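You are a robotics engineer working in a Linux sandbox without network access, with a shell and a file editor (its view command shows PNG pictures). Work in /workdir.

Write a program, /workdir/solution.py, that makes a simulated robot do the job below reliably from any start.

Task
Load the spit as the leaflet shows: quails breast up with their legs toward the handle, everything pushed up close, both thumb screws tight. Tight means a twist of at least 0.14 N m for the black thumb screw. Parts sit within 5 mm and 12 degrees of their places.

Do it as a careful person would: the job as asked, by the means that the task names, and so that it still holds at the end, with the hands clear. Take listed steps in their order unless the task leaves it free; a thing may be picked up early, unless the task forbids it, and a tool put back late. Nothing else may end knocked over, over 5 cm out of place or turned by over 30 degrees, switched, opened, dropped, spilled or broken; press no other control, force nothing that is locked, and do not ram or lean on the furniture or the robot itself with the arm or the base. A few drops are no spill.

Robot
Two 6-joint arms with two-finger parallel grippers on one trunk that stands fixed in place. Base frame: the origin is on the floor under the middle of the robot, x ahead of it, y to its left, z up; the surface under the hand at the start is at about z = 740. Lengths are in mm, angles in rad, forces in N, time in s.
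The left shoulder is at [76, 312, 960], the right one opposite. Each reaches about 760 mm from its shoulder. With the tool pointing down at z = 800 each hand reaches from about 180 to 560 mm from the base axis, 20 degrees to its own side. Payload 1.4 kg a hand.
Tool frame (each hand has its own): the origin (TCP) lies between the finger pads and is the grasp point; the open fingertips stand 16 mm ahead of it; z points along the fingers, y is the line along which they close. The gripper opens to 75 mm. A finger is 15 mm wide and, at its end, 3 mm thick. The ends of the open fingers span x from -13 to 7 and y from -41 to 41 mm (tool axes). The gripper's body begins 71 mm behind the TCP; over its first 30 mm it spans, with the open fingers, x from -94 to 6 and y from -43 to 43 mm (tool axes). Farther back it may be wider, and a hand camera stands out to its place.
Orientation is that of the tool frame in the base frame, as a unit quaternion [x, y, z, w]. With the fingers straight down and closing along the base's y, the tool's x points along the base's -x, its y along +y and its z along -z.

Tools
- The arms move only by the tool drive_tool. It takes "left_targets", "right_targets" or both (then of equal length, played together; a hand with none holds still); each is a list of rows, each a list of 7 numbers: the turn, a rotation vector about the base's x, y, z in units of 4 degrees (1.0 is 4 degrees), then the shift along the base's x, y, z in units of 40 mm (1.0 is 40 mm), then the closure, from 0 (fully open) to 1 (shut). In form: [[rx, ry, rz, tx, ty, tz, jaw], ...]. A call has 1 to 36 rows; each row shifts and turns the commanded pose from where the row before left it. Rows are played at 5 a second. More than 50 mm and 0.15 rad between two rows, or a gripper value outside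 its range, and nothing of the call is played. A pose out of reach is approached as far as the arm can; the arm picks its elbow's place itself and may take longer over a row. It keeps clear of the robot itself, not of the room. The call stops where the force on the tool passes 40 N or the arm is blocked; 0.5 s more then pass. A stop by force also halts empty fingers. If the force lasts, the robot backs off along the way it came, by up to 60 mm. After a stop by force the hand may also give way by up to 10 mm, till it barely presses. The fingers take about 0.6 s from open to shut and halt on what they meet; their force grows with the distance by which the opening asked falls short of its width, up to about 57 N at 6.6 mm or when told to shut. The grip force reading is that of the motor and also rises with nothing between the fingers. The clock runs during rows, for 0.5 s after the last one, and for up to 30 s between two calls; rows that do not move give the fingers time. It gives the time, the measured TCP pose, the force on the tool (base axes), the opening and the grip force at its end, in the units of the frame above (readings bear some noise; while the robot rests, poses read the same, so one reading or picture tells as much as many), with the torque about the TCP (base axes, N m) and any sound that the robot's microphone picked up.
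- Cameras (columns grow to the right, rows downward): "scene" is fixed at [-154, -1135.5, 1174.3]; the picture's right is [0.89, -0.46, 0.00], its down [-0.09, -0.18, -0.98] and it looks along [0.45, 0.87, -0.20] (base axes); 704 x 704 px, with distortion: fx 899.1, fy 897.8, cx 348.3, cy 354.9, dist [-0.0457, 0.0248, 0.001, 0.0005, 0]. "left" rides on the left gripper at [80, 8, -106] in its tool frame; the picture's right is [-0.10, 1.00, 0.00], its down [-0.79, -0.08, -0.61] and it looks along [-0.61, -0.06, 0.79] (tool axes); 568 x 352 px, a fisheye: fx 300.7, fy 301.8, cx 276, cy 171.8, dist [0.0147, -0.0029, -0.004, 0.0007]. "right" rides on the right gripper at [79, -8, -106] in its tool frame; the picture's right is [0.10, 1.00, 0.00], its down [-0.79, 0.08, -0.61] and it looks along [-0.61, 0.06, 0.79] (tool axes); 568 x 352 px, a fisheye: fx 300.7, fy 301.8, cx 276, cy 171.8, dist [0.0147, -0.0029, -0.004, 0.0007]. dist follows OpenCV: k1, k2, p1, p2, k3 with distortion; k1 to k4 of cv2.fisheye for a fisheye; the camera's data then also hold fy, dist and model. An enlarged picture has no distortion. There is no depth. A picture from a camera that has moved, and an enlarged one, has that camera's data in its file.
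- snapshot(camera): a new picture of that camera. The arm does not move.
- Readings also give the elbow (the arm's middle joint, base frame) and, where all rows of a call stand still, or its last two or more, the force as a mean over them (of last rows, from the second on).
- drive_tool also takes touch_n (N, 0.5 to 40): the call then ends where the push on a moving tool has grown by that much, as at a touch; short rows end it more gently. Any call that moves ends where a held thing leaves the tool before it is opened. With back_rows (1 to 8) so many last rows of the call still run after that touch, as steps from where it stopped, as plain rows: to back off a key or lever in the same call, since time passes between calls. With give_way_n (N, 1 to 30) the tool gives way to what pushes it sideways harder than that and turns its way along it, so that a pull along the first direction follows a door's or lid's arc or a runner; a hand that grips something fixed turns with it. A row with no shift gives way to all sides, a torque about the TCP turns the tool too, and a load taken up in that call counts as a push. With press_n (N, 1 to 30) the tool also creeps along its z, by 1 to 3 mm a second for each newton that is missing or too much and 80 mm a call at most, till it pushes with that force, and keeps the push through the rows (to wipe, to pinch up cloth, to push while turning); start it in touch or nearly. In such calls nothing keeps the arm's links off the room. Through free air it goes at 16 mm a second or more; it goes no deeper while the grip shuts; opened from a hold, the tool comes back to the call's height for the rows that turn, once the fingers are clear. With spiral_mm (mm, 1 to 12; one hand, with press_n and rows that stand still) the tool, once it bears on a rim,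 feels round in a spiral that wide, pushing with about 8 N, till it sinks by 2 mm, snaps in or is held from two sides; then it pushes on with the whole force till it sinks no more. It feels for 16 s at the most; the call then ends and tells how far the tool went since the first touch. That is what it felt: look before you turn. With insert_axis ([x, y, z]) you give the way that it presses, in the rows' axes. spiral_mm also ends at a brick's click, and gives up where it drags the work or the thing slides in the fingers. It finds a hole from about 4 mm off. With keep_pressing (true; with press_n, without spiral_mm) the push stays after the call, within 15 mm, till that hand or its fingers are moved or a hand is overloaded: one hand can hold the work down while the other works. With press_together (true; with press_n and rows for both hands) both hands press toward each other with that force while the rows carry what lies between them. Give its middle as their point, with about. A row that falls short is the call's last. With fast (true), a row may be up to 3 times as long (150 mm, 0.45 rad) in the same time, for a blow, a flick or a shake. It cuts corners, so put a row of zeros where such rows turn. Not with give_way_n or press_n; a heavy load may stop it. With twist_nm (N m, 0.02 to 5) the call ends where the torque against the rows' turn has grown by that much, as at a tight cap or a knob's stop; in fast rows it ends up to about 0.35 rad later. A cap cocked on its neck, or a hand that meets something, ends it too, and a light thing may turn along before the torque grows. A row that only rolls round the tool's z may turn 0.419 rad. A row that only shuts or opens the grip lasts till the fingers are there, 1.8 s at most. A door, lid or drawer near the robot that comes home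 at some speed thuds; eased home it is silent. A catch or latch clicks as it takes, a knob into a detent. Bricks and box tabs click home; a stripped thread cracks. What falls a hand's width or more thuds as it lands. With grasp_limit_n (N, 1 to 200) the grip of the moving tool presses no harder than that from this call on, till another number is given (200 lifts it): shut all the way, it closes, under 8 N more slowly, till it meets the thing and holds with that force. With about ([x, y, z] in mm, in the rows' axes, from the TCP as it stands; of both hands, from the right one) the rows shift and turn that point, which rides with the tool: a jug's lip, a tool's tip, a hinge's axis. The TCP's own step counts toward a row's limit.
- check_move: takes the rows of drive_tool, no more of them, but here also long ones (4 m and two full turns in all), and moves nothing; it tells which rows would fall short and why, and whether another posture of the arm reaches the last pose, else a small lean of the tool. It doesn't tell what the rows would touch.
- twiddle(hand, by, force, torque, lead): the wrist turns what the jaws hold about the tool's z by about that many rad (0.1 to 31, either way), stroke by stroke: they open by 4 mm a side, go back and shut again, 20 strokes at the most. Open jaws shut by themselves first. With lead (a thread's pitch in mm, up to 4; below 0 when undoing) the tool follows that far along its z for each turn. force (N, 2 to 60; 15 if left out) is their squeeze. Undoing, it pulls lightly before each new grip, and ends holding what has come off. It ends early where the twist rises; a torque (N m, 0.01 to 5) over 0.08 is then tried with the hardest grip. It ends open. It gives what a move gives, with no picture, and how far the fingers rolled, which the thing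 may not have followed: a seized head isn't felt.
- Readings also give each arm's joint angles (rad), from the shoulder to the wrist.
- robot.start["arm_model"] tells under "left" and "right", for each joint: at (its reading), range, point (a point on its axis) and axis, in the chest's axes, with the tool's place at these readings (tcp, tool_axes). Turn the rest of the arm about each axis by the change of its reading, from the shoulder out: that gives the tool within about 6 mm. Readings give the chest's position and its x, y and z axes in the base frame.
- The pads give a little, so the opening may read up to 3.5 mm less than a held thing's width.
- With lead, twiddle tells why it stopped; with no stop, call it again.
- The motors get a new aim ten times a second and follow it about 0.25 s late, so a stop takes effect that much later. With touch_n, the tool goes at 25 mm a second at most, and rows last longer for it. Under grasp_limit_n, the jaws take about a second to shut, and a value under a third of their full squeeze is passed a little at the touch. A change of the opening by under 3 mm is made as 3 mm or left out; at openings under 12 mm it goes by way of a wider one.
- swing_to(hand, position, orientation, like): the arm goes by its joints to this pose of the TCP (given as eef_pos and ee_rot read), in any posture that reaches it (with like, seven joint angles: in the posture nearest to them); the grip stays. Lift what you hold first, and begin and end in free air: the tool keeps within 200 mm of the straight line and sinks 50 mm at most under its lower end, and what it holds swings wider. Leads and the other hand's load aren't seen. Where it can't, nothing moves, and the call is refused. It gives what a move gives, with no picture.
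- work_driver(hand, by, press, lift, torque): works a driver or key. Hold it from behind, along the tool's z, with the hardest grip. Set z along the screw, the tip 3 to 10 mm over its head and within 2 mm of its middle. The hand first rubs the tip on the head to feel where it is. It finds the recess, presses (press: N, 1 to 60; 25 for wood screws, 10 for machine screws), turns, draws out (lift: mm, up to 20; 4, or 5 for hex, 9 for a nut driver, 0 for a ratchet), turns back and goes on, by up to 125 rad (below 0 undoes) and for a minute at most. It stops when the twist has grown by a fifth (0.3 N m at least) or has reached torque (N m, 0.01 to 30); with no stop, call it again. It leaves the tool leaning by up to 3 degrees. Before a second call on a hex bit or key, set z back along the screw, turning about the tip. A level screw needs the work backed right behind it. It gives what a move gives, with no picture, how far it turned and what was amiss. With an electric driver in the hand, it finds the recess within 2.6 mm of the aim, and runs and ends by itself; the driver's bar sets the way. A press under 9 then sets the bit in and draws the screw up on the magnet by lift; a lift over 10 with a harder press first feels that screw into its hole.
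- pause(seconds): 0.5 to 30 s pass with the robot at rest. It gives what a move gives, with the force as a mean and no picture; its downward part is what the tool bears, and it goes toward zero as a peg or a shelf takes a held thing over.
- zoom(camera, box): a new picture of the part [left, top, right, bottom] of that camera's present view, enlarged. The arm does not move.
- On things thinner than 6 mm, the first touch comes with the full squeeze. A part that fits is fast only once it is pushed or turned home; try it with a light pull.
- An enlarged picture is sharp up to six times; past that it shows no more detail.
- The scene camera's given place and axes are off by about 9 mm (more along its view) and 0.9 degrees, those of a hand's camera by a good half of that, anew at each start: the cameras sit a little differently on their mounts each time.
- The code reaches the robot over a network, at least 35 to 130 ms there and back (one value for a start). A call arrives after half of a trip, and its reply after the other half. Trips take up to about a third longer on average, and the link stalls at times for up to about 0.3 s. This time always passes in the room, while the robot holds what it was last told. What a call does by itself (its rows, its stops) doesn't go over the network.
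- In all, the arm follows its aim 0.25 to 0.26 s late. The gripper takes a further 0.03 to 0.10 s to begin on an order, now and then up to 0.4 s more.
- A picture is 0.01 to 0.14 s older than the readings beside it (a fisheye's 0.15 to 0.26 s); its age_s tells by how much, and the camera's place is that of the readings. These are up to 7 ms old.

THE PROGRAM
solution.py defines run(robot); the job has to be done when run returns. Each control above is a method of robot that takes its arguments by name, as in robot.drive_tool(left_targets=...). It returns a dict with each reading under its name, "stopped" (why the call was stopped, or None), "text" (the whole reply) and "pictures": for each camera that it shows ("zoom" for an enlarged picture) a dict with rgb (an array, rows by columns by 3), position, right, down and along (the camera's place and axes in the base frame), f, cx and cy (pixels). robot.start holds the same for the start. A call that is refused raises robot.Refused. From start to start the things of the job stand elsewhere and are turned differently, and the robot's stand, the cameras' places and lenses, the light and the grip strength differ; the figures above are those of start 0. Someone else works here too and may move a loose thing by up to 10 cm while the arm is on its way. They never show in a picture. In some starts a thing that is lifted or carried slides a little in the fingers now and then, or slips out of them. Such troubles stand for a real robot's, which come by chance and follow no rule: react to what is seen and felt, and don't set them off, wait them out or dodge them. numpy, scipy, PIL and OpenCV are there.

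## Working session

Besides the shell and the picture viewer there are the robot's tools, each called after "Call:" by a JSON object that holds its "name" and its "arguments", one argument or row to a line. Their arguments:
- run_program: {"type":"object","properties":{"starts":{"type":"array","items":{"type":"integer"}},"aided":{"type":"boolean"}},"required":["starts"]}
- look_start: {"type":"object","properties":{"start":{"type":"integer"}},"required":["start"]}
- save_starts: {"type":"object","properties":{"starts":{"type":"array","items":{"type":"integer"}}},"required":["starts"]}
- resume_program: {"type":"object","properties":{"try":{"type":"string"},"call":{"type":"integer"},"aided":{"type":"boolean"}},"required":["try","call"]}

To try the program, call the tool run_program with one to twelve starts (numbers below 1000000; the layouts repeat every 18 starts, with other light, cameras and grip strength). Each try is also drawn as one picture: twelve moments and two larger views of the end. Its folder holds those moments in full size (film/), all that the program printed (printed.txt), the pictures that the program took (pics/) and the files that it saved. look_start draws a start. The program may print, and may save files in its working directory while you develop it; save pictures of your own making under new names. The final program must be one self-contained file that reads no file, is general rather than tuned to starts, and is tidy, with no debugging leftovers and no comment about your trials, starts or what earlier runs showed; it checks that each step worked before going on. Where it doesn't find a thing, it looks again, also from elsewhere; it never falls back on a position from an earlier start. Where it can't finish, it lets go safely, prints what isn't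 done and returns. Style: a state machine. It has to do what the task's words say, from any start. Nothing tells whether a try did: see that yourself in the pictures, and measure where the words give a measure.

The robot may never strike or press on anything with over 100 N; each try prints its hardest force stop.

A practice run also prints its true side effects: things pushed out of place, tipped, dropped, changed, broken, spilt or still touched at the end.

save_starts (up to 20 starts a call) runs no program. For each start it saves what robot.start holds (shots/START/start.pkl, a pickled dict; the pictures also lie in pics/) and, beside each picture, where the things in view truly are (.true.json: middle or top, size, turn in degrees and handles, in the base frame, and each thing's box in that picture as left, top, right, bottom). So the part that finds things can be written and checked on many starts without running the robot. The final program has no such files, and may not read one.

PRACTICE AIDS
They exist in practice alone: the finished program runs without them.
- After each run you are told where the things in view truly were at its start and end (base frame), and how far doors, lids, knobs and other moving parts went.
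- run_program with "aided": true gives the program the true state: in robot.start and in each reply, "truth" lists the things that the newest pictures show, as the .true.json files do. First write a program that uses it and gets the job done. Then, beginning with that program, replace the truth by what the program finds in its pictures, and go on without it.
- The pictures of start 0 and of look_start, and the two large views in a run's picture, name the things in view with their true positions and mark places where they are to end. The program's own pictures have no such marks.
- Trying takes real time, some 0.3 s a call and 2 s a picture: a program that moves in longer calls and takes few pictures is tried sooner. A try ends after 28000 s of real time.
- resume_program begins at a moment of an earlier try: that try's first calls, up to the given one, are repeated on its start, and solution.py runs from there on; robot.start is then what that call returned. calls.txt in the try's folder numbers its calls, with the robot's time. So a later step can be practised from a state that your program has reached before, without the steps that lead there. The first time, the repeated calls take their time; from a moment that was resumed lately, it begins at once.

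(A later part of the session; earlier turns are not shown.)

```bash
cd /workdir && cat src/a_base.py src/b_robot.py
```

```text
"""Loads a quail spit with a two-armed robot, as the leaflet shows."""
import collections
import copy
import functools
import itertools

import cv2
import numpy as np
from scipy.linalg import block_diag
from scipy.spatial.transform import Rotation

# ---------------------------------------------------------------------------
# Geometry helpers (mm, rad; poses are 4 x 4 matrices)
# ---------------------------------------------------------------------------
EX, EY, EZ = np.eye(3)
deg = np.radians


def turn(vector):
    return cv2.Rodrigues(np.asarray(vector, float))[0]


def turn_vector(matrix):
    return Rotation.from_matrix(matrix).as_rotvec()


def pose(rotation=None, position=(0, 0, 0)):
    T = np.eye(4)
    if rotation is not None:
        T[:3, :3] = rotation
    T[:3, 3] = position
    return T


def inverse(T):
    return pose(T[:3, :3].T, -T[:3, :3].T @ T[:3, 3])


def apply(T, points):
    return np.asarray(points, float) @ T[:3, :3].T + T[:3, 3]


def shifted(T, shift):
    return pose(T[:3, :3], T[:3, 3] + shift)


def turned(T, vector, about):
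    """T turned by a rotation vector about a point, both in the base frame."""
    R = turn(vector)
    return pose(R @ T[:3, :3], about + R @ (T[:3, 3] - about))


def difference(A, B):
    """Rotation vector and shift that lead from pose B to pose A."""
    return np.r_[turn_vector(A[:3, :3] @ B[:3, :3].T), A[:3, 3] - B[:3, 3]]


def between(A, B, share):
    d = difference(B, A) * share
    return pose(turn(d[:3]) @ A[:3, :3], A[:3, 3] + d[3:])


def unit(v):
    v = np.asarray(v, float)
    return v / np.maximum(np.linalg.norm(v, axis=-1, keepdims=True), 1e-12)


def norm(v):
    return np.linalg.norm(v, axis=-1)


def skew(v):
    return np.cross(np.eye(3), v[..., None, :])


def axes_from(y, z):
    """Rotation with the given z axis and its y axis as near as can be to y."""
    z = unit(z)
    x = unit(np.cross(y, z))
    return np.c_[x, np.cross(z, x), z]


class Trouble(Exception):
    """A step did not work out."""


class Missing(Trouble):
    """A part is not where it was thought to be."""


# ---------------------------------------------------------------------------
# Arm kinematics (side: +1 left, -1 right)
# ---------------------------------------------------------------------------
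JOINT_LOW = np.array([-2.583, -1.536, 0.035, -1.536, 0.035, -2.059])
JOINT_HIGH = np.array([3.019, 2.059, 3.054, 1.536, 3.107, 2.059])
UPPER_ARM, FOREARM, ELBOW_BEND, WRIST_LINK = 264.0, 252.24, 0.2402, 74.1
WRIST_TO_TCP = np.array([44.0, 0.0, 166.3])


def shoulder(side):
    return np.array([60.0, 300.0 * side, 960.0])


def chain(q, side):
    """Tool pose, and a point on each joint's axis with that axis."""
    out = np.array([np.cos(q[0]), -side * np.sin(q[0]), 0.0])
    across = np.array([-out[1], out[0], 0.0])

    def link(angle):
        return out * np.sin(angle) + EZ * np.cos(angle)

    pitch = q[1] + q[2] + q[3]
    p0 = shoulder(side)
    p1 = p0 + 20 * out
    p2 = p1 + UPPER_ARM * link(q[1])
    p3 = p2 + FOREARM * link(q[1] + q[2] - ELBOW_BEND)
    p4 = p3 + WRIST_LINK * link(pitch)
    swing = link(pitch - np.pi / 2)
    R = np.array([-swing, across, link(pitch)]).T
    R = turn(swing * side * (q[4] - np.pi / 2)) @ R @ turn(-side * q[5] * EZ)
    axes = np.array([-side * EZ, across, across, across, side * swing, -side * R[:, 2]])
    return pose(R, p4 + R @ WRIST_TO_TCP), np.array([p0, p1, p2, p3, p4, p4]), axes


def forward(q, side):
    return chain(q, side)[0]


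def jacobian(q, side):
    """Rows: turn (rad) and shift (mm) of the tool for each joint."""
    T, points, axes = chain(q, side)
    return np.r_[axes.T, np.cross(axes, T[:3, 3] - points).T]


def solve_joints(T, side):
    """Joint angles for a tool pose, or None beyond the arm's length."""
    R = T[:3, :3]
    wrist = T[:3, 3] - R @ WRIST_TO_TCP - shoulder(side)
    heading = np.arctan2(wrist[1], wrist[0])
    out = np.array([np.cos(heading), np.sin(heading), 0.0])
    z = R[:, 2]
    pitch = np.arctan2(z @ out, z[2]) % (2 * np.pi)
    swing = EZ * np.sin(pitch) - out * np.cos(pitch)
    u = wrist @ out - 20 - WRIST_LINK * np.sin(pitch)
    v = wrist[2] - WRIST_LINK * np.cos(pitch)
    c = (u * u + v * v - UPPER_ARM ** 2 - FOREARM ** 2) / (2 * UPPER_ARM * FOREARM)
    if abs(c) > 1:
        return None
    elbow = np.arccos(c)
    lean = np.arctan2(u, v) - np.arctan2(FOREARM * np.sin(elbow), UPPER_ARM + FOREARM * c)
    sideways = np.clip(z[1] * out[0] - z[0] * out[1], -1, 1)
    return np.array([-side * heading, lean, elbow + ELBOW_BEND, pitch - lean - elbow - ELBOW_BEND,
                     np.pi / 2 + side * np.arcsin(sideways),
                     -side * np.arctan2(swing @ R[:, 1], -swing @ R[:, 0])])


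def wrist_load(q, side):
    """Gravity's torque (N m) on the wrist joints; the joints give a little under it."""
    T, points, axes = chain(q, side)
    moments = np.cross(points[4] + 65 * T[:3, 2] - points, -9.3e-3 * EZ)
    return (axes * moments).sum(1) * [0, 0, 0, 1, 1, 0]


# ---------------------------------------------------------------------------
# Cameras
# ---------------------------------------------------------------------------
class View:
    """A picture with the calibrated pose of its camera."""

    def __init__(self, picture, T):
        self.rgb = picture["rgb"]
        self.T = T
        self.focal = np.array([picture["f"], picture.get("fy", picture["f"])], float)
        self.centre = np.array([picture["cx"], picture["cy"]], float)
        self.dist = picture["dist"] if picture.get("model") == "fisheye" else None
        self.size = np.array(self.rgb.shape[1::-1])
        self.blind = np.zeros(self.rgb.shape[:2], bool)
        self.screens, self._slopes, self.maps = [], {}, {}

    @property
    def eye(self):
        return self.T[:3, 3]

    def scale(self, point):
        """Pixels to a millimetre at a point."""
        return self.focal[0] / norm(point - self.eye)

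    def slopes(self, blur):
        """Change of log brightness over one blur width: along columns and rows, for each colour."""
        level = int(round(2 * np.log2(blur)))
        if level not in self._slopes:
            blur = 2 ** (level / 2)
            smooth = cv2.GaussianBlur(np.log(self.rgb.astype(np.float32) + 25), (0, 0), blur)
            self._slopes[level] = np.concatenate(np.gradient(smooth, axis=(1, 0)), 2) * np.float32(blur)
        return self._slopes[level]

    def _fisheye(self, angle):
        return 1 + sum(k * angle ** (2 * i + 2) for i, k in enumerate(self.dist))

    def project(self, points):
        local = (np.asarray(points, float) - self.eye) @ self.T[:3, :3]
        if self.dist is None:
            scale = 1 / np.maximum(local[..., 2], 1e-3)
        else:
            radius = np.maximum(norm(local[..., :2]), 1e-9)
            angle = np.minimum(np.arctan2(radius, local[..., 2]), 1.5)
            scale = angle * self._fisheye(angle) / radius
        return local[..., :2] * scale[..., None] * self.focal + self.centre

    def local_rays(self, pixels):
        xy = (np.asarray(pixels, float) - self.centre) / self.focal
        if self.dist is None:
            return unit(np.concatenate([xy, np.ones_like(xy[..., :1])], -1))
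        radius = angle = np.maximum(norm(xy), 1e-9)
        for _ in range(5):
            angle = radius / self._fisheye(angle)
        return np.concatenate([xy * (np.sin(angle) / radius)[..., None], np.cos(angle)[..., None]], -1)

    def rays(self, pixels):
        return self.local_rays(pixels) @ self.T[:3, :3].T

    def on_level(self, pixels, z):
        rays = self.rays(pixels)
        return self.eye + rays * ((z - self.eye[2]) / np.minimum(rays[..., 2], -1e-3))[..., None]

    def cover(self, things, above=0.0, border=1.2):
        """Marks the part of the picture that things take up as blind, but for pieces that are not above a height."""
        mask = self.blind.astype(np.uint8)
        for thing in things:
            for corners in thing.shape.pieces:
                corners = apply(thing.T, corners)
                if ((corners - self.eye) @ self.T[:3, 2]).min() > 10 and corners[:, 2].max() > above:
                    hull = cv2.convexHull(np.clip(self.project(corners), -9000, 9000).astype(np.int32))
                    cv2.fillConvexPoly(mask, hull, 1)
                    cv2.polylines(mask, [hull], True, 1, 1 + int(2 * border * self.scale(thing.place)))
        self.blind = mask > 0

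    def shows(self, pixels, border=2):
        """Which pixels lie in the picture and are not hidden by the hand."""
        inside = ((pixels >= border) & (pixels < self.size - 1 - border)).all(-1)
        index = np.where(inside[..., None], np.rint(pixels), 0).astype(int)
        return inside & ~self.blind[index[..., 1], index[..., 0]]


def camera_pose(picture):
    axes = np.array([picture["right"], picture["down"], picture["along"]], float).T
    return pose(Rotation.from_matrix(axes).as_matrix(), picture["position"])


# ---------------------------------------------------------------------------
# Arms: soft joints with friction and backlash, driven through Cartesian rows
# ---------------------------------------------------------------------------
FRICTION_LAG = np.array([0.010, 0.023, 0.020, 0.021, 0.018, 0.013])
BACKLASH = deg([0.19, 0.07, 0.0, 0.04, 0.09, 0.08])
STIFFNESS = np.array([75.0, 75.0, 75.0, 10.0, 10.0, 10.0])
WRIST_GIVE = deg(0.55)
FULL_OPENING = 75.0


class Arm:
    """One arm. Its poses and joint angles are the true ones, after calibration."""

    def __init__(self, robot, name, side):
        self.robot, self.name, self.side = robot, name, side
        self.motors = np.delete(robot.start["arm_model"][name]["at"], 2)
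        self.command = forward(self.motors, side)
        self.aim = self.motors.copy()
        self.wide_picture = robot.start["pictures"][name]
        self.nominal_mount = inverse(self.command) @ camera_pose(self.wide_picture)
        self.set_calibration(np.zeros(19))
        self.play = np.zeros(6)
        self.lag = np.array([FRICTION_LAG, -FRICTION_LAG])
        self.way, self.taut, self.strain = np.zeros(6), np.zeros(6), np.zeros(6)
        self.opening = self.width = FULL_OPENING
        self.torque = np.zeros(3)
        self.stopped, self.in_step, self.rested = None, True, False
        self.held, self.grasp, self.held_width = None, None, 0.0

    def set_calibration(self, values):
        """Six joint offsets, the camera's mount, the shoulder's pose and the amount of backlash."""
        self.calibration, self.offsets, self.slack = values, values[:6], 1 + values[18]
        self.mount = self.nominal_mount @ pose(turn(values[6:9]), values[9:12])
        self.base = shifted(turned(np.eye(4), values[12:15], shoulder(self.side)), values[15:18])

    def joints_for(self, motors, play):
        q = motors + self.offsets + play * self.slack
        return q + WRIST_GIVE * wrist_load(q, self.side)

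    def motors_for(self, q):
        return q - self.offsets - WRIST_GIVE * wrist_load(q, self.side)

    def tool_at(self, q):
        return self.base @ forward(q, self.side)

    @property
    def q(self):
        return self.joints_for(self.motors, self.play)

    @property
    def tool(self):
        return self.tool_at(self.q)

    @property
    def held_pose(self):
        return self.tool @ inverse(self.grasp)

    def reach(self, T, margin=0.07):
        """Joint angles for a tool pose, or None if a joint would be near its end."""
        q = solve_joints(inverse(self.base) @ T, self.side)
        if q is None or q[2] < ELBOW_BEND + 0.22 + 2 * margin:
            return None
        motors = q - self.offsets
        return q if min((motors - JOINT_LOW).min(), (JOINT_HIGH - motors).min()) > margin else None

    # -- readings
    def read(self, reply):
        motors = np.delete(reply[self.name + "_joint angles"], 2)
        self.play = np.clip(self.play - (motors - self.motors), -BACKLASH, BACKLASH)
        self.motors = motors
        self.width, self.torque = reply[self.name + "_width"], np.array(reply[self.name + "_torque"])
        self.stopped, self.rested = reply["stopped"], False

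    def rest(self):
        """The joints creep on for a moment after a move, and pictures lag."""
        if not self.rested:
            self.read(self.robot.pause(seconds=0.8))
            self.rested = True

    def lose_aim(self, reason):
        """After a stop the robot aims at where the arm stands; that is known only roughly until the next swing."""
        self.stopped, self.in_step = reason, False
        self.aim, self.taut, self.strain = self.motors.copy(), np.zeros(6), np.zeros(6)
        self.command = forward(self.aim, self.side)

    def regain_aim(self):
        """Gives the robot an absolute aim, so that its rows count from a known pose again."""
        self.aim, self.taut = np.clip(self.motors, JOINT_LOW + 0.03, JOINT_HIGH - 0.03), np.zeros(6)
        self.command = forward(self.aim, self.side)
        try:
            self.read(self.robot.swing_to(hand=self.name, position=self.command[:3, 3].tolist(),
                                          orientation=Rotation.from_matrix(self.command[:3, :3]).as_quat().tolist(),
                                          like=np.insert(self.aim, 2, 0).tolist()))
            self.in_step = True
        except self.robot.Refused:
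            pass

    def snapshot(self):
        self.rest()
        return self._view(self.robot.snapshot(camera=self.name)["pictures"][self.name])

    def zoom(self, point, size):
        """Enlarged picture of about so many mm round a point."""
        self.rest()
        wide = View(self.wide_picture, self.tool @ self.mount)
        half = np.clip(wide.focal[0] * size / 2 / norm(point - wide.eye), 40, wide.size[1] / 2 - 1)
        middle = np.clip(wide.project(point), half, wide.size - half - 0.01)
        box = [float(v) for v in np.r_[middle - half, middle + half]]
        return self._view(self.robot.zoom(camera=self.name, box=box)["pictures"]["zoom"])

    def _view(self, picture):
        view = View(picture, self.tool @ self.mount)
        view.cover(hand_at(self.tool, self.width))
        return view

    # -- rows
    def aims_along(self, path, load=None):
        """Motor aims that make the joints follow a path in spite of their friction and backlash.

        load is the torque (N m) and force (N) that the tool is to exert by the end of the path."""
        aims = []
        previous = start = self.q
        lead = self.aim - self.strain - self.motors - self.play * self.slack
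        first_strain, self.strain = self.strain, np.zeros(6)
        if load is not None:
            self.strain = jacobian(path[-1], self.side).T @ (load * [1, 1, 1, 1e-3, 1e-3, 1e-3]) / STIFFNESS
        for i, q in enumerate(path):
            moves = np.abs(q - previous) > 0.0011
            self.way = np.where(moves, np.sign(q - previous), self.way)
            self.taut = np.where((self.way == self.taut) & (np.abs(q - start) < 0.15), self.taut, 0)
            lag = np.where(self.way > 0, self.lag[0], self.lag[1]) - 0.003 * self.way * (self.taut == 0)
            lead = np.where(moves, lag + self.way * BACKLASH * self.slack, lead)
            previous = np.where(moves, q, previous)
            strain = first_strain + (self.strain - first_strain) * (i + 1) / len(path)
            aims.append(self.motors_for(previous) + lead + strain)
        return aims

    def rows_to(self, aims, openings):
        """Rows of drive_tool that lead through the motor aims."""
        rows = []
        for aim, opening in zip(aims, openings):
            aim = np.clip(aim, JOINT_LOW + 0.01, JOINT_HIGH - 0.01)
            aim[2] = max(aim[2], ELBOW_BEND + 0.12)
            size = difference(forward(aim, self.side), self.command)
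            count = int(max(norm(size[:3]) / 0.135, norm(size[3:]) / 45)) + 1
            for share in np.arange(1, count + 1) / count:
                T = forward(self.aim + (aim - self.aim) * share, self.side)
                step = difference(T, self.command)
                closure = float(np.clip(1 - opening / FULL_OPENING, 0, 1))
                rows.append([*map(float, step[:3] / deg(4)), *map(float, step[3:] / 40), closure])
                self.command = T
            self.aim, self.opening = aim, opening
        return rows

    def learn_lag(self, before):
        """Notes how far each joint stays behind its aim after a move in free air."""
        lead, step = self.aim - self.motors, self.motors - before
        usual = np.array([FRICTION_LAG, -FRICTION_LAG])
        for j in np.flatnonzero(self.way):
            side = 0 if self.way[j] > 0 else 1
            if step[j] * self.way[j] > 0.001:
                self.lag[side, j], self.taut[j] = lead[j], self.way[j]
            elif (lead[j] - self.lag[side, j]) * self.way[j] > -0.002:
                self.lag[side, j], self.taut[j] = lead[j] + 0.0005 * self.way[j], self.way[j]
        self.lag = np.clip(self.lag, usual - 0.02, usual + 0.02)

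    # -- paths
    def joint_path(self, goal, speed=1.0, start=None):
        start = self.q if start is None else start
        marks = [forward(start + (goal - start) * s, self.side) for s in np.linspace(0, 1, 5)]
        steps = np.array([difference(b, a) for a, b in zip(marks, marks[1:])])
        rows = max(norm(steps[:, :3]).sum() / 0.10, norm(steps[:, 3:]).sum() / 32, np.abs(goal - start).max() / 0.12)
        return [start + (goal - start) * s for s in eased(rows / speed)]

    def straight_path(self, goal, step=12.0, start=None):
        start = self.tool if start is None else start
        d = difference(goal, start)
        rows = max(norm(d[3:]) / step, norm(d[:3]) * 200 / step)
        path = [self.reach(between(start, goal, s), 0.02) for s in eased(rows)]
        if any(q is None for q in path):
            raise Trouble("a straight move leaves the reach of the %s arm" % self.name)
        return path

    # -- moves
    def follow(self, path, load=None, opening=None, **options):
        opening = self.opening if opening is None else opening
        before = self.motors
        aims = self.aims_along(path, load)
        drive({self: self.rows_to(aims + aims[-1:], itertools.repeat(opening))}, **options)
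        if load is None and not self.stopped:
            self.learn_lag(before)
        if self.held and self.stopped:
            self.read(self.robot.pause(seconds=1.0) | {"stopped": self.stopped})
        if self.held and self.width < 0.6 * self.held_width:
            thing, self.held = self.held, None
            thing.put(self.held_pose)
            raise Missing("the %s has slipped out of the %s hand" % (thing.name, self.name))

    def settle(self, goal, tolerance=1.0, tries=6, loose=None):
        """Works the tool onto a pose in free air, moving as few joints as will do, since each one sticks and slips.

        Along the direction loose the place matters little. Returns the miss that is left."""
        weights = np.diag([90.0, 90.0, 90.0, 1.0, 1.0, 1.0])
        if loose is not None:
            weights[3:, 3:] -= 0.75 * np.outer(loose, loose)
        for attempt in range(tries + 1):
            miss = weights @ difference(goal, self.tool)
            if norm(miss) < tolerance or attempt == tries:
                return norm(miss)
            effects = weights @ jacobian(self.q, self.side)
            options = []
            for chosen in itertools.product((0, 1), repeat=6):
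                step = np.linalg.lstsq(effects * chosen, miss, rcond=1e-6)[0]
                scatter = np.where(np.sign(step) == self.taut, 0.0018, 0.003) + np.maximum(0.004 - np.abs(step), 0)
                options.append((norm(miss - effects @ step) ** 2 + ((effects * chosen * scatter) ** 2).sum(), step))
            self.follow([self.q + min(options[1:], key=lambda option: option[0])[1]])

    def glide(self, goal, step=12.0, **options):
        self.follow(self.straight_path(goal, step), **options)

    def slide(self, start, direction, distance, limit, step=10.0):
        """Moves the tool along a line from the pose start, pushing with at most limit N. Returns how far it got."""
        force, stuck = 0.0, False
        done = (self.tool[:3, 3] - start[:3, 3]) @ direction
        while done < distance - 1.2:
            ahead = min(done + (2.5 if stuck else step), distance)
            self.follow(self.straight_path(shifted(start, ahead * direction), max(5, step / 3)),
                        load=np.r_[0, 0, 0, force * direction])
            before, done = done, (self.tool[:3, 3] - start[:3, 3]) @ direction
            stuck = done - before < 0.3 * (ahead - before)
            if not self.in_step:
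                self.regain_aim()
                break
            if stuck and force >= limit:
                break
            force = np.clip(force + (0.35 * limit if stuck else 0.15 * (ahead - done)), 0, limit)
        if force:
            self.follow([self.q] * 2, load=np.zeros(6))
        return done

    def withdraw(self, shift):
        """Moves the tool by as much of a shift as the arm can reach."""
        for share in np.linspace(1, 0.1, 10):
            if self.reach(shifted(self.tool, share * shift), 0.03) is not None:
                return self.glide(shifted(self.tool, share * shift), 8)

    def set_fingers(self, opening, **options):
        drive({self: self.rows_to([self.aim], [opening])}, **options)


def eased(rows):
    """Shares of a way, one for each row, that start and end gently."""
    count = int(np.ceil(rows)) + (2 if rows > 2 else 0)
    speed = np.minimum(1, np.minimum(np.arange(1, count + 1), np.arange(count, 0, -1) - 0.4) / 2.2)
    return np.cumsum(speed) / speed.sum() if count > 1 else np.ones(1)


def drive(rows_of, **options):
    """Plays rows for one arm or both."""
    count = max(map(len, rows_of.values()))
    padded = {arm: rows + [[0.0] * 6 + rows[-1][6:]] * (count - len(rows)) for arm, rows in rows_of.items()}
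    robot = next(iter(rows_of)).robot
    for first in range(0, count, 36):
        reply = robot.drive_tool(**{arm.name + "_targets": rows[first:first + 36] for arm, rows in padded.items()},
                                 **options)
        for arm in rows_of:
            arm.read(reply)
        if reply["stopped"] or any("out of reach" in key for key in reply):
            for arm in rows_of:
                arm.lose_aim(reply["stopped"] or "out of reach")
            break
    return reply
```

```bash
cd /workdir && cat src/c_calib.py src/d_shapes.py src/e_fit.py
```

```text
# ---------------------------------------------------------------------------
# Self-calibration: bundle adjustment of the hand cameras' pictures
# ---------------------------------------------------------------------------
CALIBRATION_SPREAD = np.r_[deg([1.5, 1.0, 1.0, 3.0, 3.0, 3.0]), deg([0.5, 0.5, 0.5]), 4.0, 4.0, 9.0,
                           deg([0.4, 0.4, 0.4]), 2.5, 2.5, 2.5, 0.3]
POSE_SLACK = np.r_[deg([0.1, 0.1, 0.1]), 0.5, 0.5, 0.5]


def hand_in_picture(views):
    """Mask of the dark hand, which stays put while the rest of the picture changes."""
    brightest = np.percentile([view.rgb.max(2) for view in views], 80, axis=0)
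    level = 0.62 * np.median(brightest[:100])
    return cv2.dilate((brightest < level).astype(np.uint8), np.ones((21, 21), np.uint8)) > 0


def feature_tracks(views):
    """Features matched over the views: for each sighting its view, its track and its ray."""
    sift = cv2.SIFT_create(1200, contrastThreshold=0.012)
    rays, marks = [], []
    for view in views:
        keys, descriptors = sift.detectAndCompute(cv2.cvtColor(view.rgb, cv2.COLOR_RGB2GRAY),
                                                  (~view.blind).astype(np.uint8))
        rays.append(view.local_rays(np.array([key.pt for key in keys]) - 0.25))
        marks.append(np.sqrt(descriptors / descriptors.sum(1, keepdims=True)))
    parent = {}

    def root(key):
        while parent.setdefault(key, key) != key:
            key = parent[key]
        return key

    for i, j in itertools.combinations(range(len(views)), 2):
        likeness = marks[i] @ marks[j].T
        a, b = np.arange(len(likeness)), likeness.argmax(1)
        best, mutual = likeness[a, b], likeness.argmax(0)[b] == a
        likeness[a, b] = 0
        normals = unit(np.cross(rays[i] @ views[i].T[:3, :3].T, views[i].eye - views[j].eye))
        off_plane = np.abs((normals * (rays[j][b] @ views[j].T[:3, :3].T)).sum(1))
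        keep = mutual & (1 - best < 0.64 * (1 - likeness.max(1))) & (off_plane < 0.22)
        a, b = a[keep], b[keep]
        if len(a) < 12:
            continue
        _, good = cv2.findEssentialMat(rays[i][a, :2] / rays[i][a, 2:], rays[j][b, :2] / rays[j][b, 2:],
                                       np.eye(3), cv2.RANSAC, 0.999, 0.004)
        if good is not None and good.sum() >= 12:
            for x, y in zip(a[good.ravel() > 0], b[good.ravel() > 0]):
                parent[root((i, x))] = root((j, y))
    groups = {}
    for key in list(parent):
        groups.setdefault(root(key), []).append(key)
    tracks = [g for g in groups.values() if len(g) >= 3 and len({i for i, _ in g}) == len(g)]
    sightings = [(i, n, rays[i][k]) for n, track in enumerate(tracks) for i, k in track]
    if len(tracks) < 100:
        raise Trouble("too few features to calibrate the arms")
    return tuple(np.array(column) for column in zip(*sightings))


def summed(index, values, count):
    total = np.zeros((count,) + values.shape[1:])
    np.add.at(total, index, values)
    return total


def calibrate(arms, shots):
    """Fits the arms' calibration to shots (arm, motors, play, view) and corrects the views' poses."""
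    views = [shot[3] for shot in shots]
    cam, track, rays = feature_tracks(views)
    cams, tracks, size = len(views), track.max() + 1, len(CALIBRATION_SPREAD)

    def predicted(shot, nudge=0.0):
        arm, motors, play, _ = shot
        arm = copy.copy(arm)
        arm.set_calibration(arm.calibration + nudge)
        return arm.tool_at(arm.joints_for(motors, play)) @ arm.mount

    def sight_lines():
        T = np.array([view.T for view in views])[cam]
        return T[:, :3, 3], np.einsum("nij,nj->ni", T[:, :3, :3], rays)

    eyes, lines = sight_lines()
    across = np.eye(3) - lines[:, :, None] * lines[:, None, :]
    points = np.linalg.solve(summed(track, across, tracks) + 1e-9 * np.eye(3),
                             summed(track, across @ eyes[..., None], tracks))[..., 0]
    for scale in np.repeat([0.06, 0.02, 0.008, 0.003, 0.0015], 4):
        eyes, lines = sight_lines()
        distance = norm(points[track] - eyes)
        toward = (points[track] - eyes) / distance[:, None]
        error = (toward - lines)[..., None]
        weight = (1 / (0.7 * scale * (1 + (norm(error[..., 0]) / scale) ** 2)) ** 2)[:, None, None]
        by_point = (np.eye(3) - toward[:, :, None] * toward[:, None, :]) / distance[:, None, None]
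        by_cam = np.concatenate([skew(lines), -by_point], 2)
        point_t, cam_t = weight * by_point.transpose(0, 2, 1), weight * by_cam.transpose(0, 2, 1)
        point_inverse = np.linalg.inv(summed(track, point_t @ by_point, tracks) + 1e-4 * np.eye(3))
        point_slope = summed(track, point_t @ error, tracks)
        mixed = np.zeros((tracks, cams, 6, 3))
        mixed[track, cam] = cam_t @ by_point
        mixed = mixed.reshape(tracks, cams * 6, 3)
        reduced = mixed @ point_inverse
        cam_matrix = block_diag(*summed(cam, cam_t @ by_cam, cams)) - np.tensordot(reduced, mixed, ([0, 2], [0, 2]))
        cam_slope = summed(cam, cam_t @ error, cams).ravel() - (reduced @ point_slope).sum(0).ravel()

        tie = np.zeros((cams * 6, cams * 6 + size * len(arms)))
        tie[:, :cams * 6] = np.eye(cams * 6)
        gap = np.zeros(cams * 6)
        for i, shot in enumerate(shots):
            T = predicted(shot)
            gap[6 * i:6 * i + 6] = difference(views[i].T, T)
            for k, nudge in enumerate(np.diag(CALIBRATION_SPREAD * 1e-3)):
                change = difference(predicted(shot, nudge), T) / nudge[k]
                tie[6 * i:6 * i + 6, cams * 6 + size * arms.index(shot[0]) + k] = -change
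        slack = np.tile(POSE_SLACK, cams)
        tie_weight = 1 / slack ** 2 / (1 + (gap / slack / 3) ** 2)
        prior = np.tile(CALIBRATION_SPREAD ** -2, len(arms))
        step = -np.linalg.solve(
            block_diag(cam_matrix, np.diag(prior)) + tie.T @ (tie_weight[:, None] * tie),
            np.r_[cam_slope, prior * np.concatenate([arm.calibration for arm in arms])] + tie.T @ (tie_weight * gap))
        points -= (point_inverse @ (point_slope + (step[:cams * 6] @ mixed)[..., None]))[..., 0]
        for view, change in zip(views, step[:cams * 6].reshape(-1, 6)):
            view.T = pose(turn(change[:3]) @ view.T[:3, :3], view.eye + change[3:])
        for arm, change in zip(arms, step[cams * 6:].reshape(-1, size)):
            arm.set_calibration(arm.calibration + change)
    return gap.reshape(-1, 6), np.bincount(cam[norm(error[..., 0]) < 0.004], minlength=cams)


SURVEY_JOINTS = np.array([
    (-0.8, 0.0, 2.1, 0.8, 1.1, 1.7), (-0.35, 0.3, 1.85, 0.3, 1.3, 0.6), (-0.35, 0.55, 1.4, 1.0, 1.05, 0.8),
    (-0.2, 0.6, 1.4, 1.0, 1.0, 1.7), (-0.1, -0.1, 2.15, 0.35, 1.2, 0.5), (-0.2, -0.05, 1.9, 0.8, 1.15, -0.2),
    (0.1, 0.8, 0.9, 1.2, 1.1, -0.5), (-0.4, 0.8, 0.9, 1.4, 1.7, -1.7), (0.0, 0.2, 1.7, 0.7, 1.7, -0.7),
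    (0.0, 0.6, 1.4, 1.0, 2.1, -1.7), (0.4, 0.5, 1.5, 0.8, 2.0, -1.4), (0.6, -0.1, 2.1, 1.0, 1.7, -1.4),
    (0.65, 0.1, 2.0, 0.75, 2.3, -0.2), (0.4, 0.7, 1.1, 1.4, 1.9, -0.3), (0.35, 0.5, 1.1, 1.3, 1.9, 0.9),
    (0.35, -0.3, 2.35, 0.45, 2.1, 0.8), (-0.1, 0.1, 1.7, 1.35, 1.6, 0.1)])


def survey(arms):
    """Both hands look over the table from many postures; returns the shots."""
    def shoot(arm):
        view = arm.snapshot()
        return arm, arm.motors, arm.play, view

    shots = [shoot(arm) for arm in arms]
    for q in SURVEY_JOINTS:
        paths = {arm: arm.joint_path(q, 1.25) for arm in arms}
        drive({arm: arm.rows_to(arm.aims_along(path + path[-1:]), itertools.repeat(FULL_OPENING))
               for arm, path in paths.items()})
        shots += [shoot(arm) for arm in arms]
    for arm in arms:
        views = [shot[3] for shot in shots if shot[0] is arm]
        blind = hand_in_picture(views)
        for view in views:
            view.blind = blind
    return shots


# ---------------------------------------------------------------------------
# Shapes: stacks of convex slices, used for seeing things and for keeping clear of them
# ---------------------------------------------------------------------------
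def square(x, half_y, half_z, y=0.0, z=0.0):
    """A rectangular ring across the x axis."""
    return np.array([(x, y + a * half_y, z + b * half_z) for a, b in ((1, 1), (-1, 1), (-1, -1), (1, -1))], float)


def lathe(profile, sides=20, y=0.0):
    """Rings round the x axis from pairs of place and radius."""
    angles = (np.arange(sides) + 0.5) * 2 * np.pi / sides
    return np.array([np.c_[np.full(sides, x), y + r * np.cos(angles), r * np.sin(angles)] for x, r in profile])


def upright(rings):
    """Rings round the x axis, stood up so that they run round the z axis."""
    return np.asarray(rings)[..., [1, 2, 0]]


def block(low, high):
    middle, half = (np.array(high) + low) / 2, (np.array(high) - low) / 2
    return np.array([square(x, half[1], half[2], middle[1], middle[2]) for x in (low[0], high[0])])


class Shape:
    """Solids, each a stack of rings, and marks, each a ring on a face with that face's normal."""

    def __init__(self, solids, marks=(), spacing=2.5):
        self.slices, self.pieces, edges = [], [], []
        for rings in map(np.asarray, solids):
            middles = rings.mean(1)
            along = unit(np.cross(rings[0, 1] - rings[0, 0], rings[0, 2] - rings[0, 1]))
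            along *= np.sign(along @ (middles[-1] - middles[0]))
            ahead = np.roll(rings, -1, 1)
            faces = unit(np.cross(ahead[1:] - rings[:-1], rings[1:] - ahead[:-1]))
            faces *= np.sign(((rings[1:] - middles[1:, None]) * faces).sum(-1))[..., None]
            caps = np.tile(along, (1, rings.shape[1], 1))
            layers = np.concatenate([-caps, faces, caps])
            edges += zip(*(a.reshape(-1, 3) for a in (rings, ahead, layers[:-1], layers[1:])))
            edges += zip(*(a.reshape(-1, 3) for a in (rings[:-1], rings[1:], faces, np.roll(faces, 1, 1))))
            for k, sides in enumerate(faces):
                normals = np.r_[sides, [-along, along]]
                self.pieces.append(rings[k:k + 2].reshape(-1, 3))
                self.slices.append((normals, (normals * np.r_[rings[k], middles[k:k + 2]]).sum(1)))
        for ring, normal in marks:
            edges += [(a, b, normal, normal) for a, b in zip(ring, np.roll(ring, -1, 0))]
        start, end, one, other = (np.array(column, float) for column in zip(*edges))
        counts = np.ceil(norm(end - start) / spacing).astype(int)
        index = np.repeat(np.arange(len(counts)), counts)
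        shares = np.concatenate([(np.arange(n) + 0.5) / n for n in counts])
        self.points = start[index] + (end - start)[index] * shares[:, None]
        self.tangents, self.faces = unit(end - start)[index], np.array([one[index], other[index]])
        bend = self.faces.prod(0).sum(1)
        self.sharp = (bend < 0.8) | (bend > 0.99999)
        self.corners = np.unique(np.r_[start, end], axis=0)
        self.hull = np.r_[self.corners, self.points[self.sharp]]
        self.low, self.high = self.corners.min(0), self.corners.max(0)

    def clearance(self, points, enough):
        """About how far the nearest point lies outside the shape, if that is less than enough."""
        near = points[((points > self.low - enough) & (points < self.high + enough)).all(1)]
        if not len(near):
            return enough
        return min(enough, *((near @ normals.T - levels).max(1).min() for normals, levels in self.slices))

    def hides(self, points, eye, grow=-0.3):
        """Which points lie behind the shape, as seen from eye."""
        hidden = np.zeros(len(points), bool)
        for normals, levels in self.slices:
            outside, rate = points @ normals.T - levels - grow, (eye - points) @ normals.T
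            crossing = -outside / np.where(np.abs(rate) < 1e-9, 1e-9, rate)
            hidden |= np.where(rate < 0, crossing, 0).max(1, initial=0) < np.where(rate >= 0, crossing, 1).min(1)
        return hidden

    def outline(self, eye):
        """The edge points that show from eye, and their tangents."""
        front = (self.faces * (eye - self.points)).sum(-1) > 0
        index = np.flatnonzero((front[0] != front[1]) | (self.sharp & front[0]))
        index = index[~self.hides(self.points[index], eye)]
        return self.points[index], self.tangents[index]


class Fleshy(Shape):
    """A rough solid whose outline is that of chains of balls (x, y, z, radius), mirrored in y."""

    def __init__(self, solids, chains):
        super().__init__(solids, spacing=6)
        balls = np.concatenate([np.linspace(a, b, int(norm(np.subtract(a, b)) / 2.5) + 2)
                                for chain in chains for a, b in zip(chain, chain[1:])])
        self.balls = np.unique(np.r_[balls, balls * [1, -1, 1, 1]], axis=0)

    def outline(self, eye):
        centres, radii = self.balls[:, :3], self.balls[:, 3]
        sight = unit(centres - eye)
        counts = (radii * 3).astype(int)
        ball = np.repeat(np.arange(len(radii)), counts)
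        angles = np.concatenate([np.arange(n) * 2 * np.pi / n for n in counts])[:, None]
        sideways = unit(np.cross(sight, EX + 0.3 * EY))
        outward = sideways[ball] * np.cos(angles) + np.cross(sight, sideways)[ball] * np.sin(angles)
        points = centres[ball] + outward * radii[ball, None]
        covers = unit(points - eye) @ sight.T > np.sqrt(1 - ((radii - 0.12) / norm(centres - eye)) ** 2)
        free = ~covers.any(1)
        return points[free], np.cross(outward, sight[ball])[free]


def tine(start, end, y):
    return lathe([(start, 1.5), (end - np.sign(end) * 7, 1.5), (end, 0.5)], 8, y)


def hole_rims(half_length, half):
    return [(square(half_length, half, half), EX), (square(-half_length, half, half), -EX)]


def finger(side):
    return Shape([upright([square(z, (6.5 - back) / 2, thick / 2, (6.5 + back) / 2, side * thick / 2)
                           for z, back, thick in ((16, -5, 3), (-11, -32, 8), (-33, -65, 15), (-44, -94, 21),
                                                  (-75, -94, 24))])], spacing=5)


# Parts: x runs along the hole (for a screw: toward its tip) and z is up.
BEARING = Shape([lathe([(-11.8, 16), (-6, 16), (-4, 13.5), (4, 13.5), (6, 16), (11.8, 16)], 24)], hole_rims(11.8, 6.5))
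END_FORK = Shape([block((-11, -14, -11), (11, 14, 11)), upright(lathe([(11, 7), (21, 7)])),
                  tine(11, 46, 10.5), tine(11, 46, -10.5)],
                 hole_rims(11, 7) + [(upright(lathe([(21, 3.25)], 10))[0], EZ)])
DOUBLE_FORK = Shape([block((-7, -14, -11), (7, 14, 11))] +
                    [tine(7 * way, 42 * way, y) for way in (1, -1) for y in (10.5, -10.5)], hole_rims(7, 7))
SCREW = Shape([lathe([(-7, 12.3), (7, 12.3)], 24), lathe([(7, 5.5), (25, 5.5)], 16), lathe([(25, 2.5), (34, 2.5)], 10)])
HANDLE = Shape([lathe([(-50, 14.4), (-34, 14.4)], 8), lathe([(-34, 14.1), (45, 14.1), (50, 11)], 8)],
               [(square(-50, 6.5, 6.5), -EX)], spacing=4)
QUAIL = Fleshy([lathe([(-47, 19), (-35, 27), (22, 27), (47, 13)], 10) + 5.5 * EZ], [
    [(-34.7, 13.0, 4.9, 8.9), (-23.9, 5.9, 1.0, 18.5), (25.3, 2.2, -6.2, 12.1)],                             # flank
    [(-36.4, 9.9, 19.0, 8.8), (-24.8, 7.6, 20.4, 12.1), (-8.6, 9.6, 19.7, 9.5)],                             # breast
    [(6.1, 17.3, 15.2, 10.1), (26.8, 14.2, 16.2, 6.4), (38.7, 9.5, 11.7, 3.8), (43.5, 7.6, 10.0, 4.4)],      # leg
    [(4.7, 12.3, -5.4, 13.4), (16.3, 11.1, -4.1, 13.6)],                                                     # thigh
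    [(-21.7, 23.4, -3.1, 3.0), (-13.0, 25.0, -6.1, 3.9), (-39.3, 21.3, -14.1, 3.4)],                         # wing
    [(-42.1, 4.4, -10.9, 4.9), (-42.1, 0.0, -10.9, 4.9)],                                                    # neck
    [(29.7, 0.0, -8.8, 9.2), (41.5, 0.0, -9.8, 3.8)]])                                                       # tail

# Furniture. The stand's origin is the middle of its collar's face; x runs along the rod.
ROD_HEIGHT, ROD_LENGTH, POINT_LENGTH = 80.0, 448.0, 15.0
STAND = Shape([block((-89, -49.5, -ROD_HEIGHT), (0, 49.5, -70)), block((-73.5, -20.5, -70), (-14, 20.5, 21.5)),
               lathe([(-14, 13), (0, 13)]), upright(lathe([(37, 18), (49, 18)], 9)) - [44, 0, 0],
               block((-125, -4, -4), (-73.5, 4, 4))], spacing=5)
COLLAR = Shape([block((-40, -20.5, -60), (-14, 20.5, 21.5)), lathe([(-14, 13), (0, 13)]), block((0, -4, -4), (50, 4, 4))])
ROD = Shape([[square(0, 4, 4), square(ROD_LENGTH - POINT_LENGTH, 4, 4), square(ROD_LENGTH, 1, 1)]], spacing=4)
ROD_END = Shape([[square(-60, 4, 4), square(-POINT_LENGTH, 4, 4), square(0, 1, 1)]], spacing=2)
HOLDER = Shape([block((-55, -25, -9), (55, 25, 9))], spacing=6)
TRAY = Shape([block((-200, -57.5, -7), (200, 57.5, -3))] +
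             [block((-200, y - 2, -3), (200, y + 2, 7)) for y in (-55.5, 55.5)] +
             [block((x - 2, -57.5, -3), (x + 2, 57.5, 7)) for x in (-198, 198)], spacing=10)
LEAFLET = Shape([[np.array([(x, 0, 0), (x, 192, 0), (x, 192, 264), (x, 136, 264)], float) for x in (-210, 210)]],
                spacing=15)

# The robot: its base in the base frame, its hand in the tool frame.
ROBOT_BASE = Shape([block((-200, -465, 600), (160, 465, 862)), block((-200, -70, 862), (60, 70, 1400))] +
                   [block((-10, y - 65, 862), (125, y + 65, 1000)) for y in (-300, 300)], spacing=25)
FINGERS = {1: finger(1), -1: finger(-1)}
PALM = Shape([block((-94, -43, -101), (7, 43, -71)), upright(lathe([(-200, 32), (-101, 32)], 8)) - [44, 0, 0],
              block((-20, -12, -122), (75, 12, -108)), block((66, -24, -130), (102, 24, -94))], spacing=10)

# ---------------------------------------------------------------------------
# Fitting shapes to the edges in pictures
# ---------------------------------------------------------------------------
def sample(image, pixels):
    flat = np.asarray(pixels, np.float32).reshape(-1, pixels.shape[-2], 2)
    return cv2.remap(image, flat, None, cv2.INTER_LINEAR, borderMode=cv2.BORDER_REPLICATE).reshape(
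        pixels.shape[:-1] + image.shape[2:])


def edges_in_view(shape, T, view):
    """The visible edge points: places, pixels and the edges' normals in the picture."""
    points, tangents = shape.outline(apply(inverse(T), view.eye))
    points = apply(T, points)
    pixels = view.project(points)
    along = view.project(points + 0.5 * tangents @ T[:3, :3].T) - pixels
    keep = view.shows(pixels, 4) & (norm(along) > 0.12 * view.scale(T[:3, 3]))
    for thing in view.screens:
        keep[keep] = ~thing.hides(points[keep], view.eye)
    return points[keep], pixels[keep], unit(along[keep])[:, ::-1] * [1, -1]


def edge_offsets(view, pixels, normals, span):
    """For each pixel, how far along its normal the likeliest edge lies, and how clear that edge is."""
    blur = max(0.9, span / 7)
    steps = np.arange(-np.ceil(span / blur * 1.5), np.ceil(span / blur * 1.5) + 1) * blur / 1.5
    slopes = sample(view.slopes(blur), pixels[:, None] + steps[:, None] * normals[:, None]).reshape(
        len(pixels), len(steps), 2, 3)
    across = norm(np.einsum("nskc,nk->nsc", slopes, normals))
    aslant = norm(np.einsum("nskc,nk->nsc", slopes, normals[:, ::-1] * [1, -1]))
    strength = np.maximum(across - 1.5 * aslant, 0)
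    before, here, after = across[:, :-2], across[:, 1:-1], across[:, 2:]
    clear = (strength ** 2 / (strength ** 2 + FAINT_EDGE ** 2))[:, 1:-1] * ((here > before) & (here >= after))
    best = (clear * (strength[:, 1:-1] + 1e-6) ** 0.25 * np.exp(-(steps[1:-1] / span) ** 2 * 1.5)).argmax(1)
    before, here, after, clear = (a[np.arange(len(best)), best] for a in (before, here, after, clear))
    finer = np.clip((after - before) / np.maximum(4 * here - 2 * before - 2 * after, 1e-9), -0.5, 0.5)
    return steps[best + 1] + finer * blur / 1.5, clear


FAINT_EDGE = 0.012


def fit(shape, T, views, spread, spans=(3, 2.5, 1.8, 1.2, 0.8), view_slack=0.9):
    """Pose near T at which the shape's edges match the views, and the share of its edges that were found.

    spread is how far the pose may stray: turns about and shifts along the shape's axes."""
    first = T
    shifts = np.zeros((len(views), 2))
    found = 0.0
    for span in spans:
        size = 6 + shifts.size
        weights = np.r_[np.asarray(spread, float) ** -2, np.full(shifts.size, view_slack ** -2)]
        matrix = np.diag(weights)
        slope = -weights * np.r_[difference(inverse(first) @ T, np.eye(4)), shifts.ravel()]
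        lines = []
        for i, view in enumerate(views):
            points, pixels, normals = edges_in_view(shape, T, view)
            if len(points) < 8:
                continue
            scale = view.scale(T[:3, 3])
            offsets, clear = edge_offsets(view, pixels + shifts[i] * scale, normals, max(span * scale, 2.0))
            moved = np.stack([((view.project(points + axis) - pixels) * normals).sum(1) for axis in T[:3, :3].T], 1)
            rows = np.zeros((len(points), size))
            rows[:, :3], rows[:, 3:6] = np.cross(apply(inverse(T), points), moved) / scale, moved / scale
            rows[:, 6 + 2 * i:8 + 2 * i] = normals
            lines.append(np.c_[rows, offsets / scale, clear, np.full(len(points), max(0.35 * span, 0.8 / scale))])
        if not lines:
            return T, 0.0
        lines = np.concatenate(lines)
        rows, offsets, clear, noise = lines[:, :size], *lines[:, size:].T
        step = np.zeros(size)
        for _ in range(4):
            agree = clear / (1 + ((offsets - rows @ step) / noise) ** 2) ** 2
            weighted = rows.T * agree / (3 * noise) ** 2
            step = np.linalg.solve(matrix + weighted @ rows, slope + weighted @ offsets)
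        T = T @ pose(turn(step[:3]), step[3:6])
        shifts += step[6:].reshape(-1, 2)
        found = np.mean(clear * (np.abs(offsets - rows @ step) < 1.5 * noise))
    return T, found


def edge_maps(view, shrink):
    """For eight edge directions, how near each pixel of the shrunk picture is to such an edge, less the clutter."""
    if shrink not in view.maps:
        slopes = view.slopes(0.8 * shrink)[::shrink, ::shrink].reshape(*view.blind[::shrink, ::shrink].shape, 2, 3)
        channel = (slopes ** 2).sum(2).argmax(2)
        slope = np.take_along_axis(slopes, channel[..., None, None], 3)[..., 0]
        strength, way = norm(slope), unit(slope)
        grid = np.stack(np.meshgrid(*map(np.arange, strength.shape[::-1])), -1)
        crest = (strength >= sample(strength, grid + way)) & (strength >= sample(strength, grid - way))
        faint = max(FAINT_EDGE * 1.3, 3.5 * np.median(strength))
        clear = (crest & ~view.blind[::shrink, ::shrink]) * strength ** 2 / (strength ** 2 + faint ** 2)
        maps = []
        for angle in np.arange(8) * np.pi / 8:
            near = (clear * np.abs(way @ [np.cos(angle), np.sin(angle)]) ** 14).astype(np.float32)
            near = cv2.GaussianBlur(cv2.dilate(near, np.ones((3, 3), np.uint8)), (0, 0), 0.8)
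            maps.append(np.pad(near - 0.7 * cv2.blur(near, (31, 31)), 1))
        view.maps[shrink] = np.array(maps)
    return view.maps[shrink]


def grid(reach, step=2.0):
    """Shifts that fill a box with the given half sizes."""
    axes = [np.arange(-(r // step), r // step + 1) * step for r in reach]
    return np.stack(np.meshgrid(*axes), -1).reshape(-1, 3)


def match(shape, T, shifts, views):
    """How well the shape's edges match the views at T, for each of the shifts."""
    total, weight = np.zeros(len(shifts)), 1e-9
    for view in views:
        _, pixels, normals = edges_in_view(shape, T, view)
        if len(pixels) < 8:
            continue
        every = len(pixels) // 90 + 1
        shrink = max(1, int(view.scale(T[:3, 3]) / 1.2))
        maps = edge_maps(view, shrink)
        moves = np.rint((view.project(T[:3, 3] + shifts) - view.project(T[:3, 3])) / shrink).clip(-999, 999).astype(int)
        _, first, back = np.unique(moves @ [1, 2048], return_index=True, return_inverse=True)
        spots = np.rint(pixels[::every] / shrink).astype(int) + 1
        bins = np.rint(np.arctan2(normals[::every, 1], normals[::every, 0]) * 8 / np.pi).astype(int) % 8
        scores = maps[bins[:, None], (spots[:, 1:] + moves[first, 1]).clip(0, maps.shape[1] - 1),
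                      (spots[:, :1] + moves[first, 0]).clip(0, maps.shape[2] - 1)]
        total += scores.mean(0)[back] * len(pixels)
        weight += len(pixels)
    return total / weight


def search(shape, guesses, shifts, views, spread, best_of=3, **options):
    """The best fit among the guesses, each tried with all the shifts."""
    tried = []
    for T in guesses:
        scores = match(shape, T, shifts, views) - 0.001 * norm(shifts)
        tried.append((scores.max(), shifted(T, shifts[scores.argmax()])))
    tried.sort(key=lambda entry: -entry[0])
    return max((fit(shape, T, views, spread, **options) for _, T in tried[:best_of]), key=lambda result: result[1])
```

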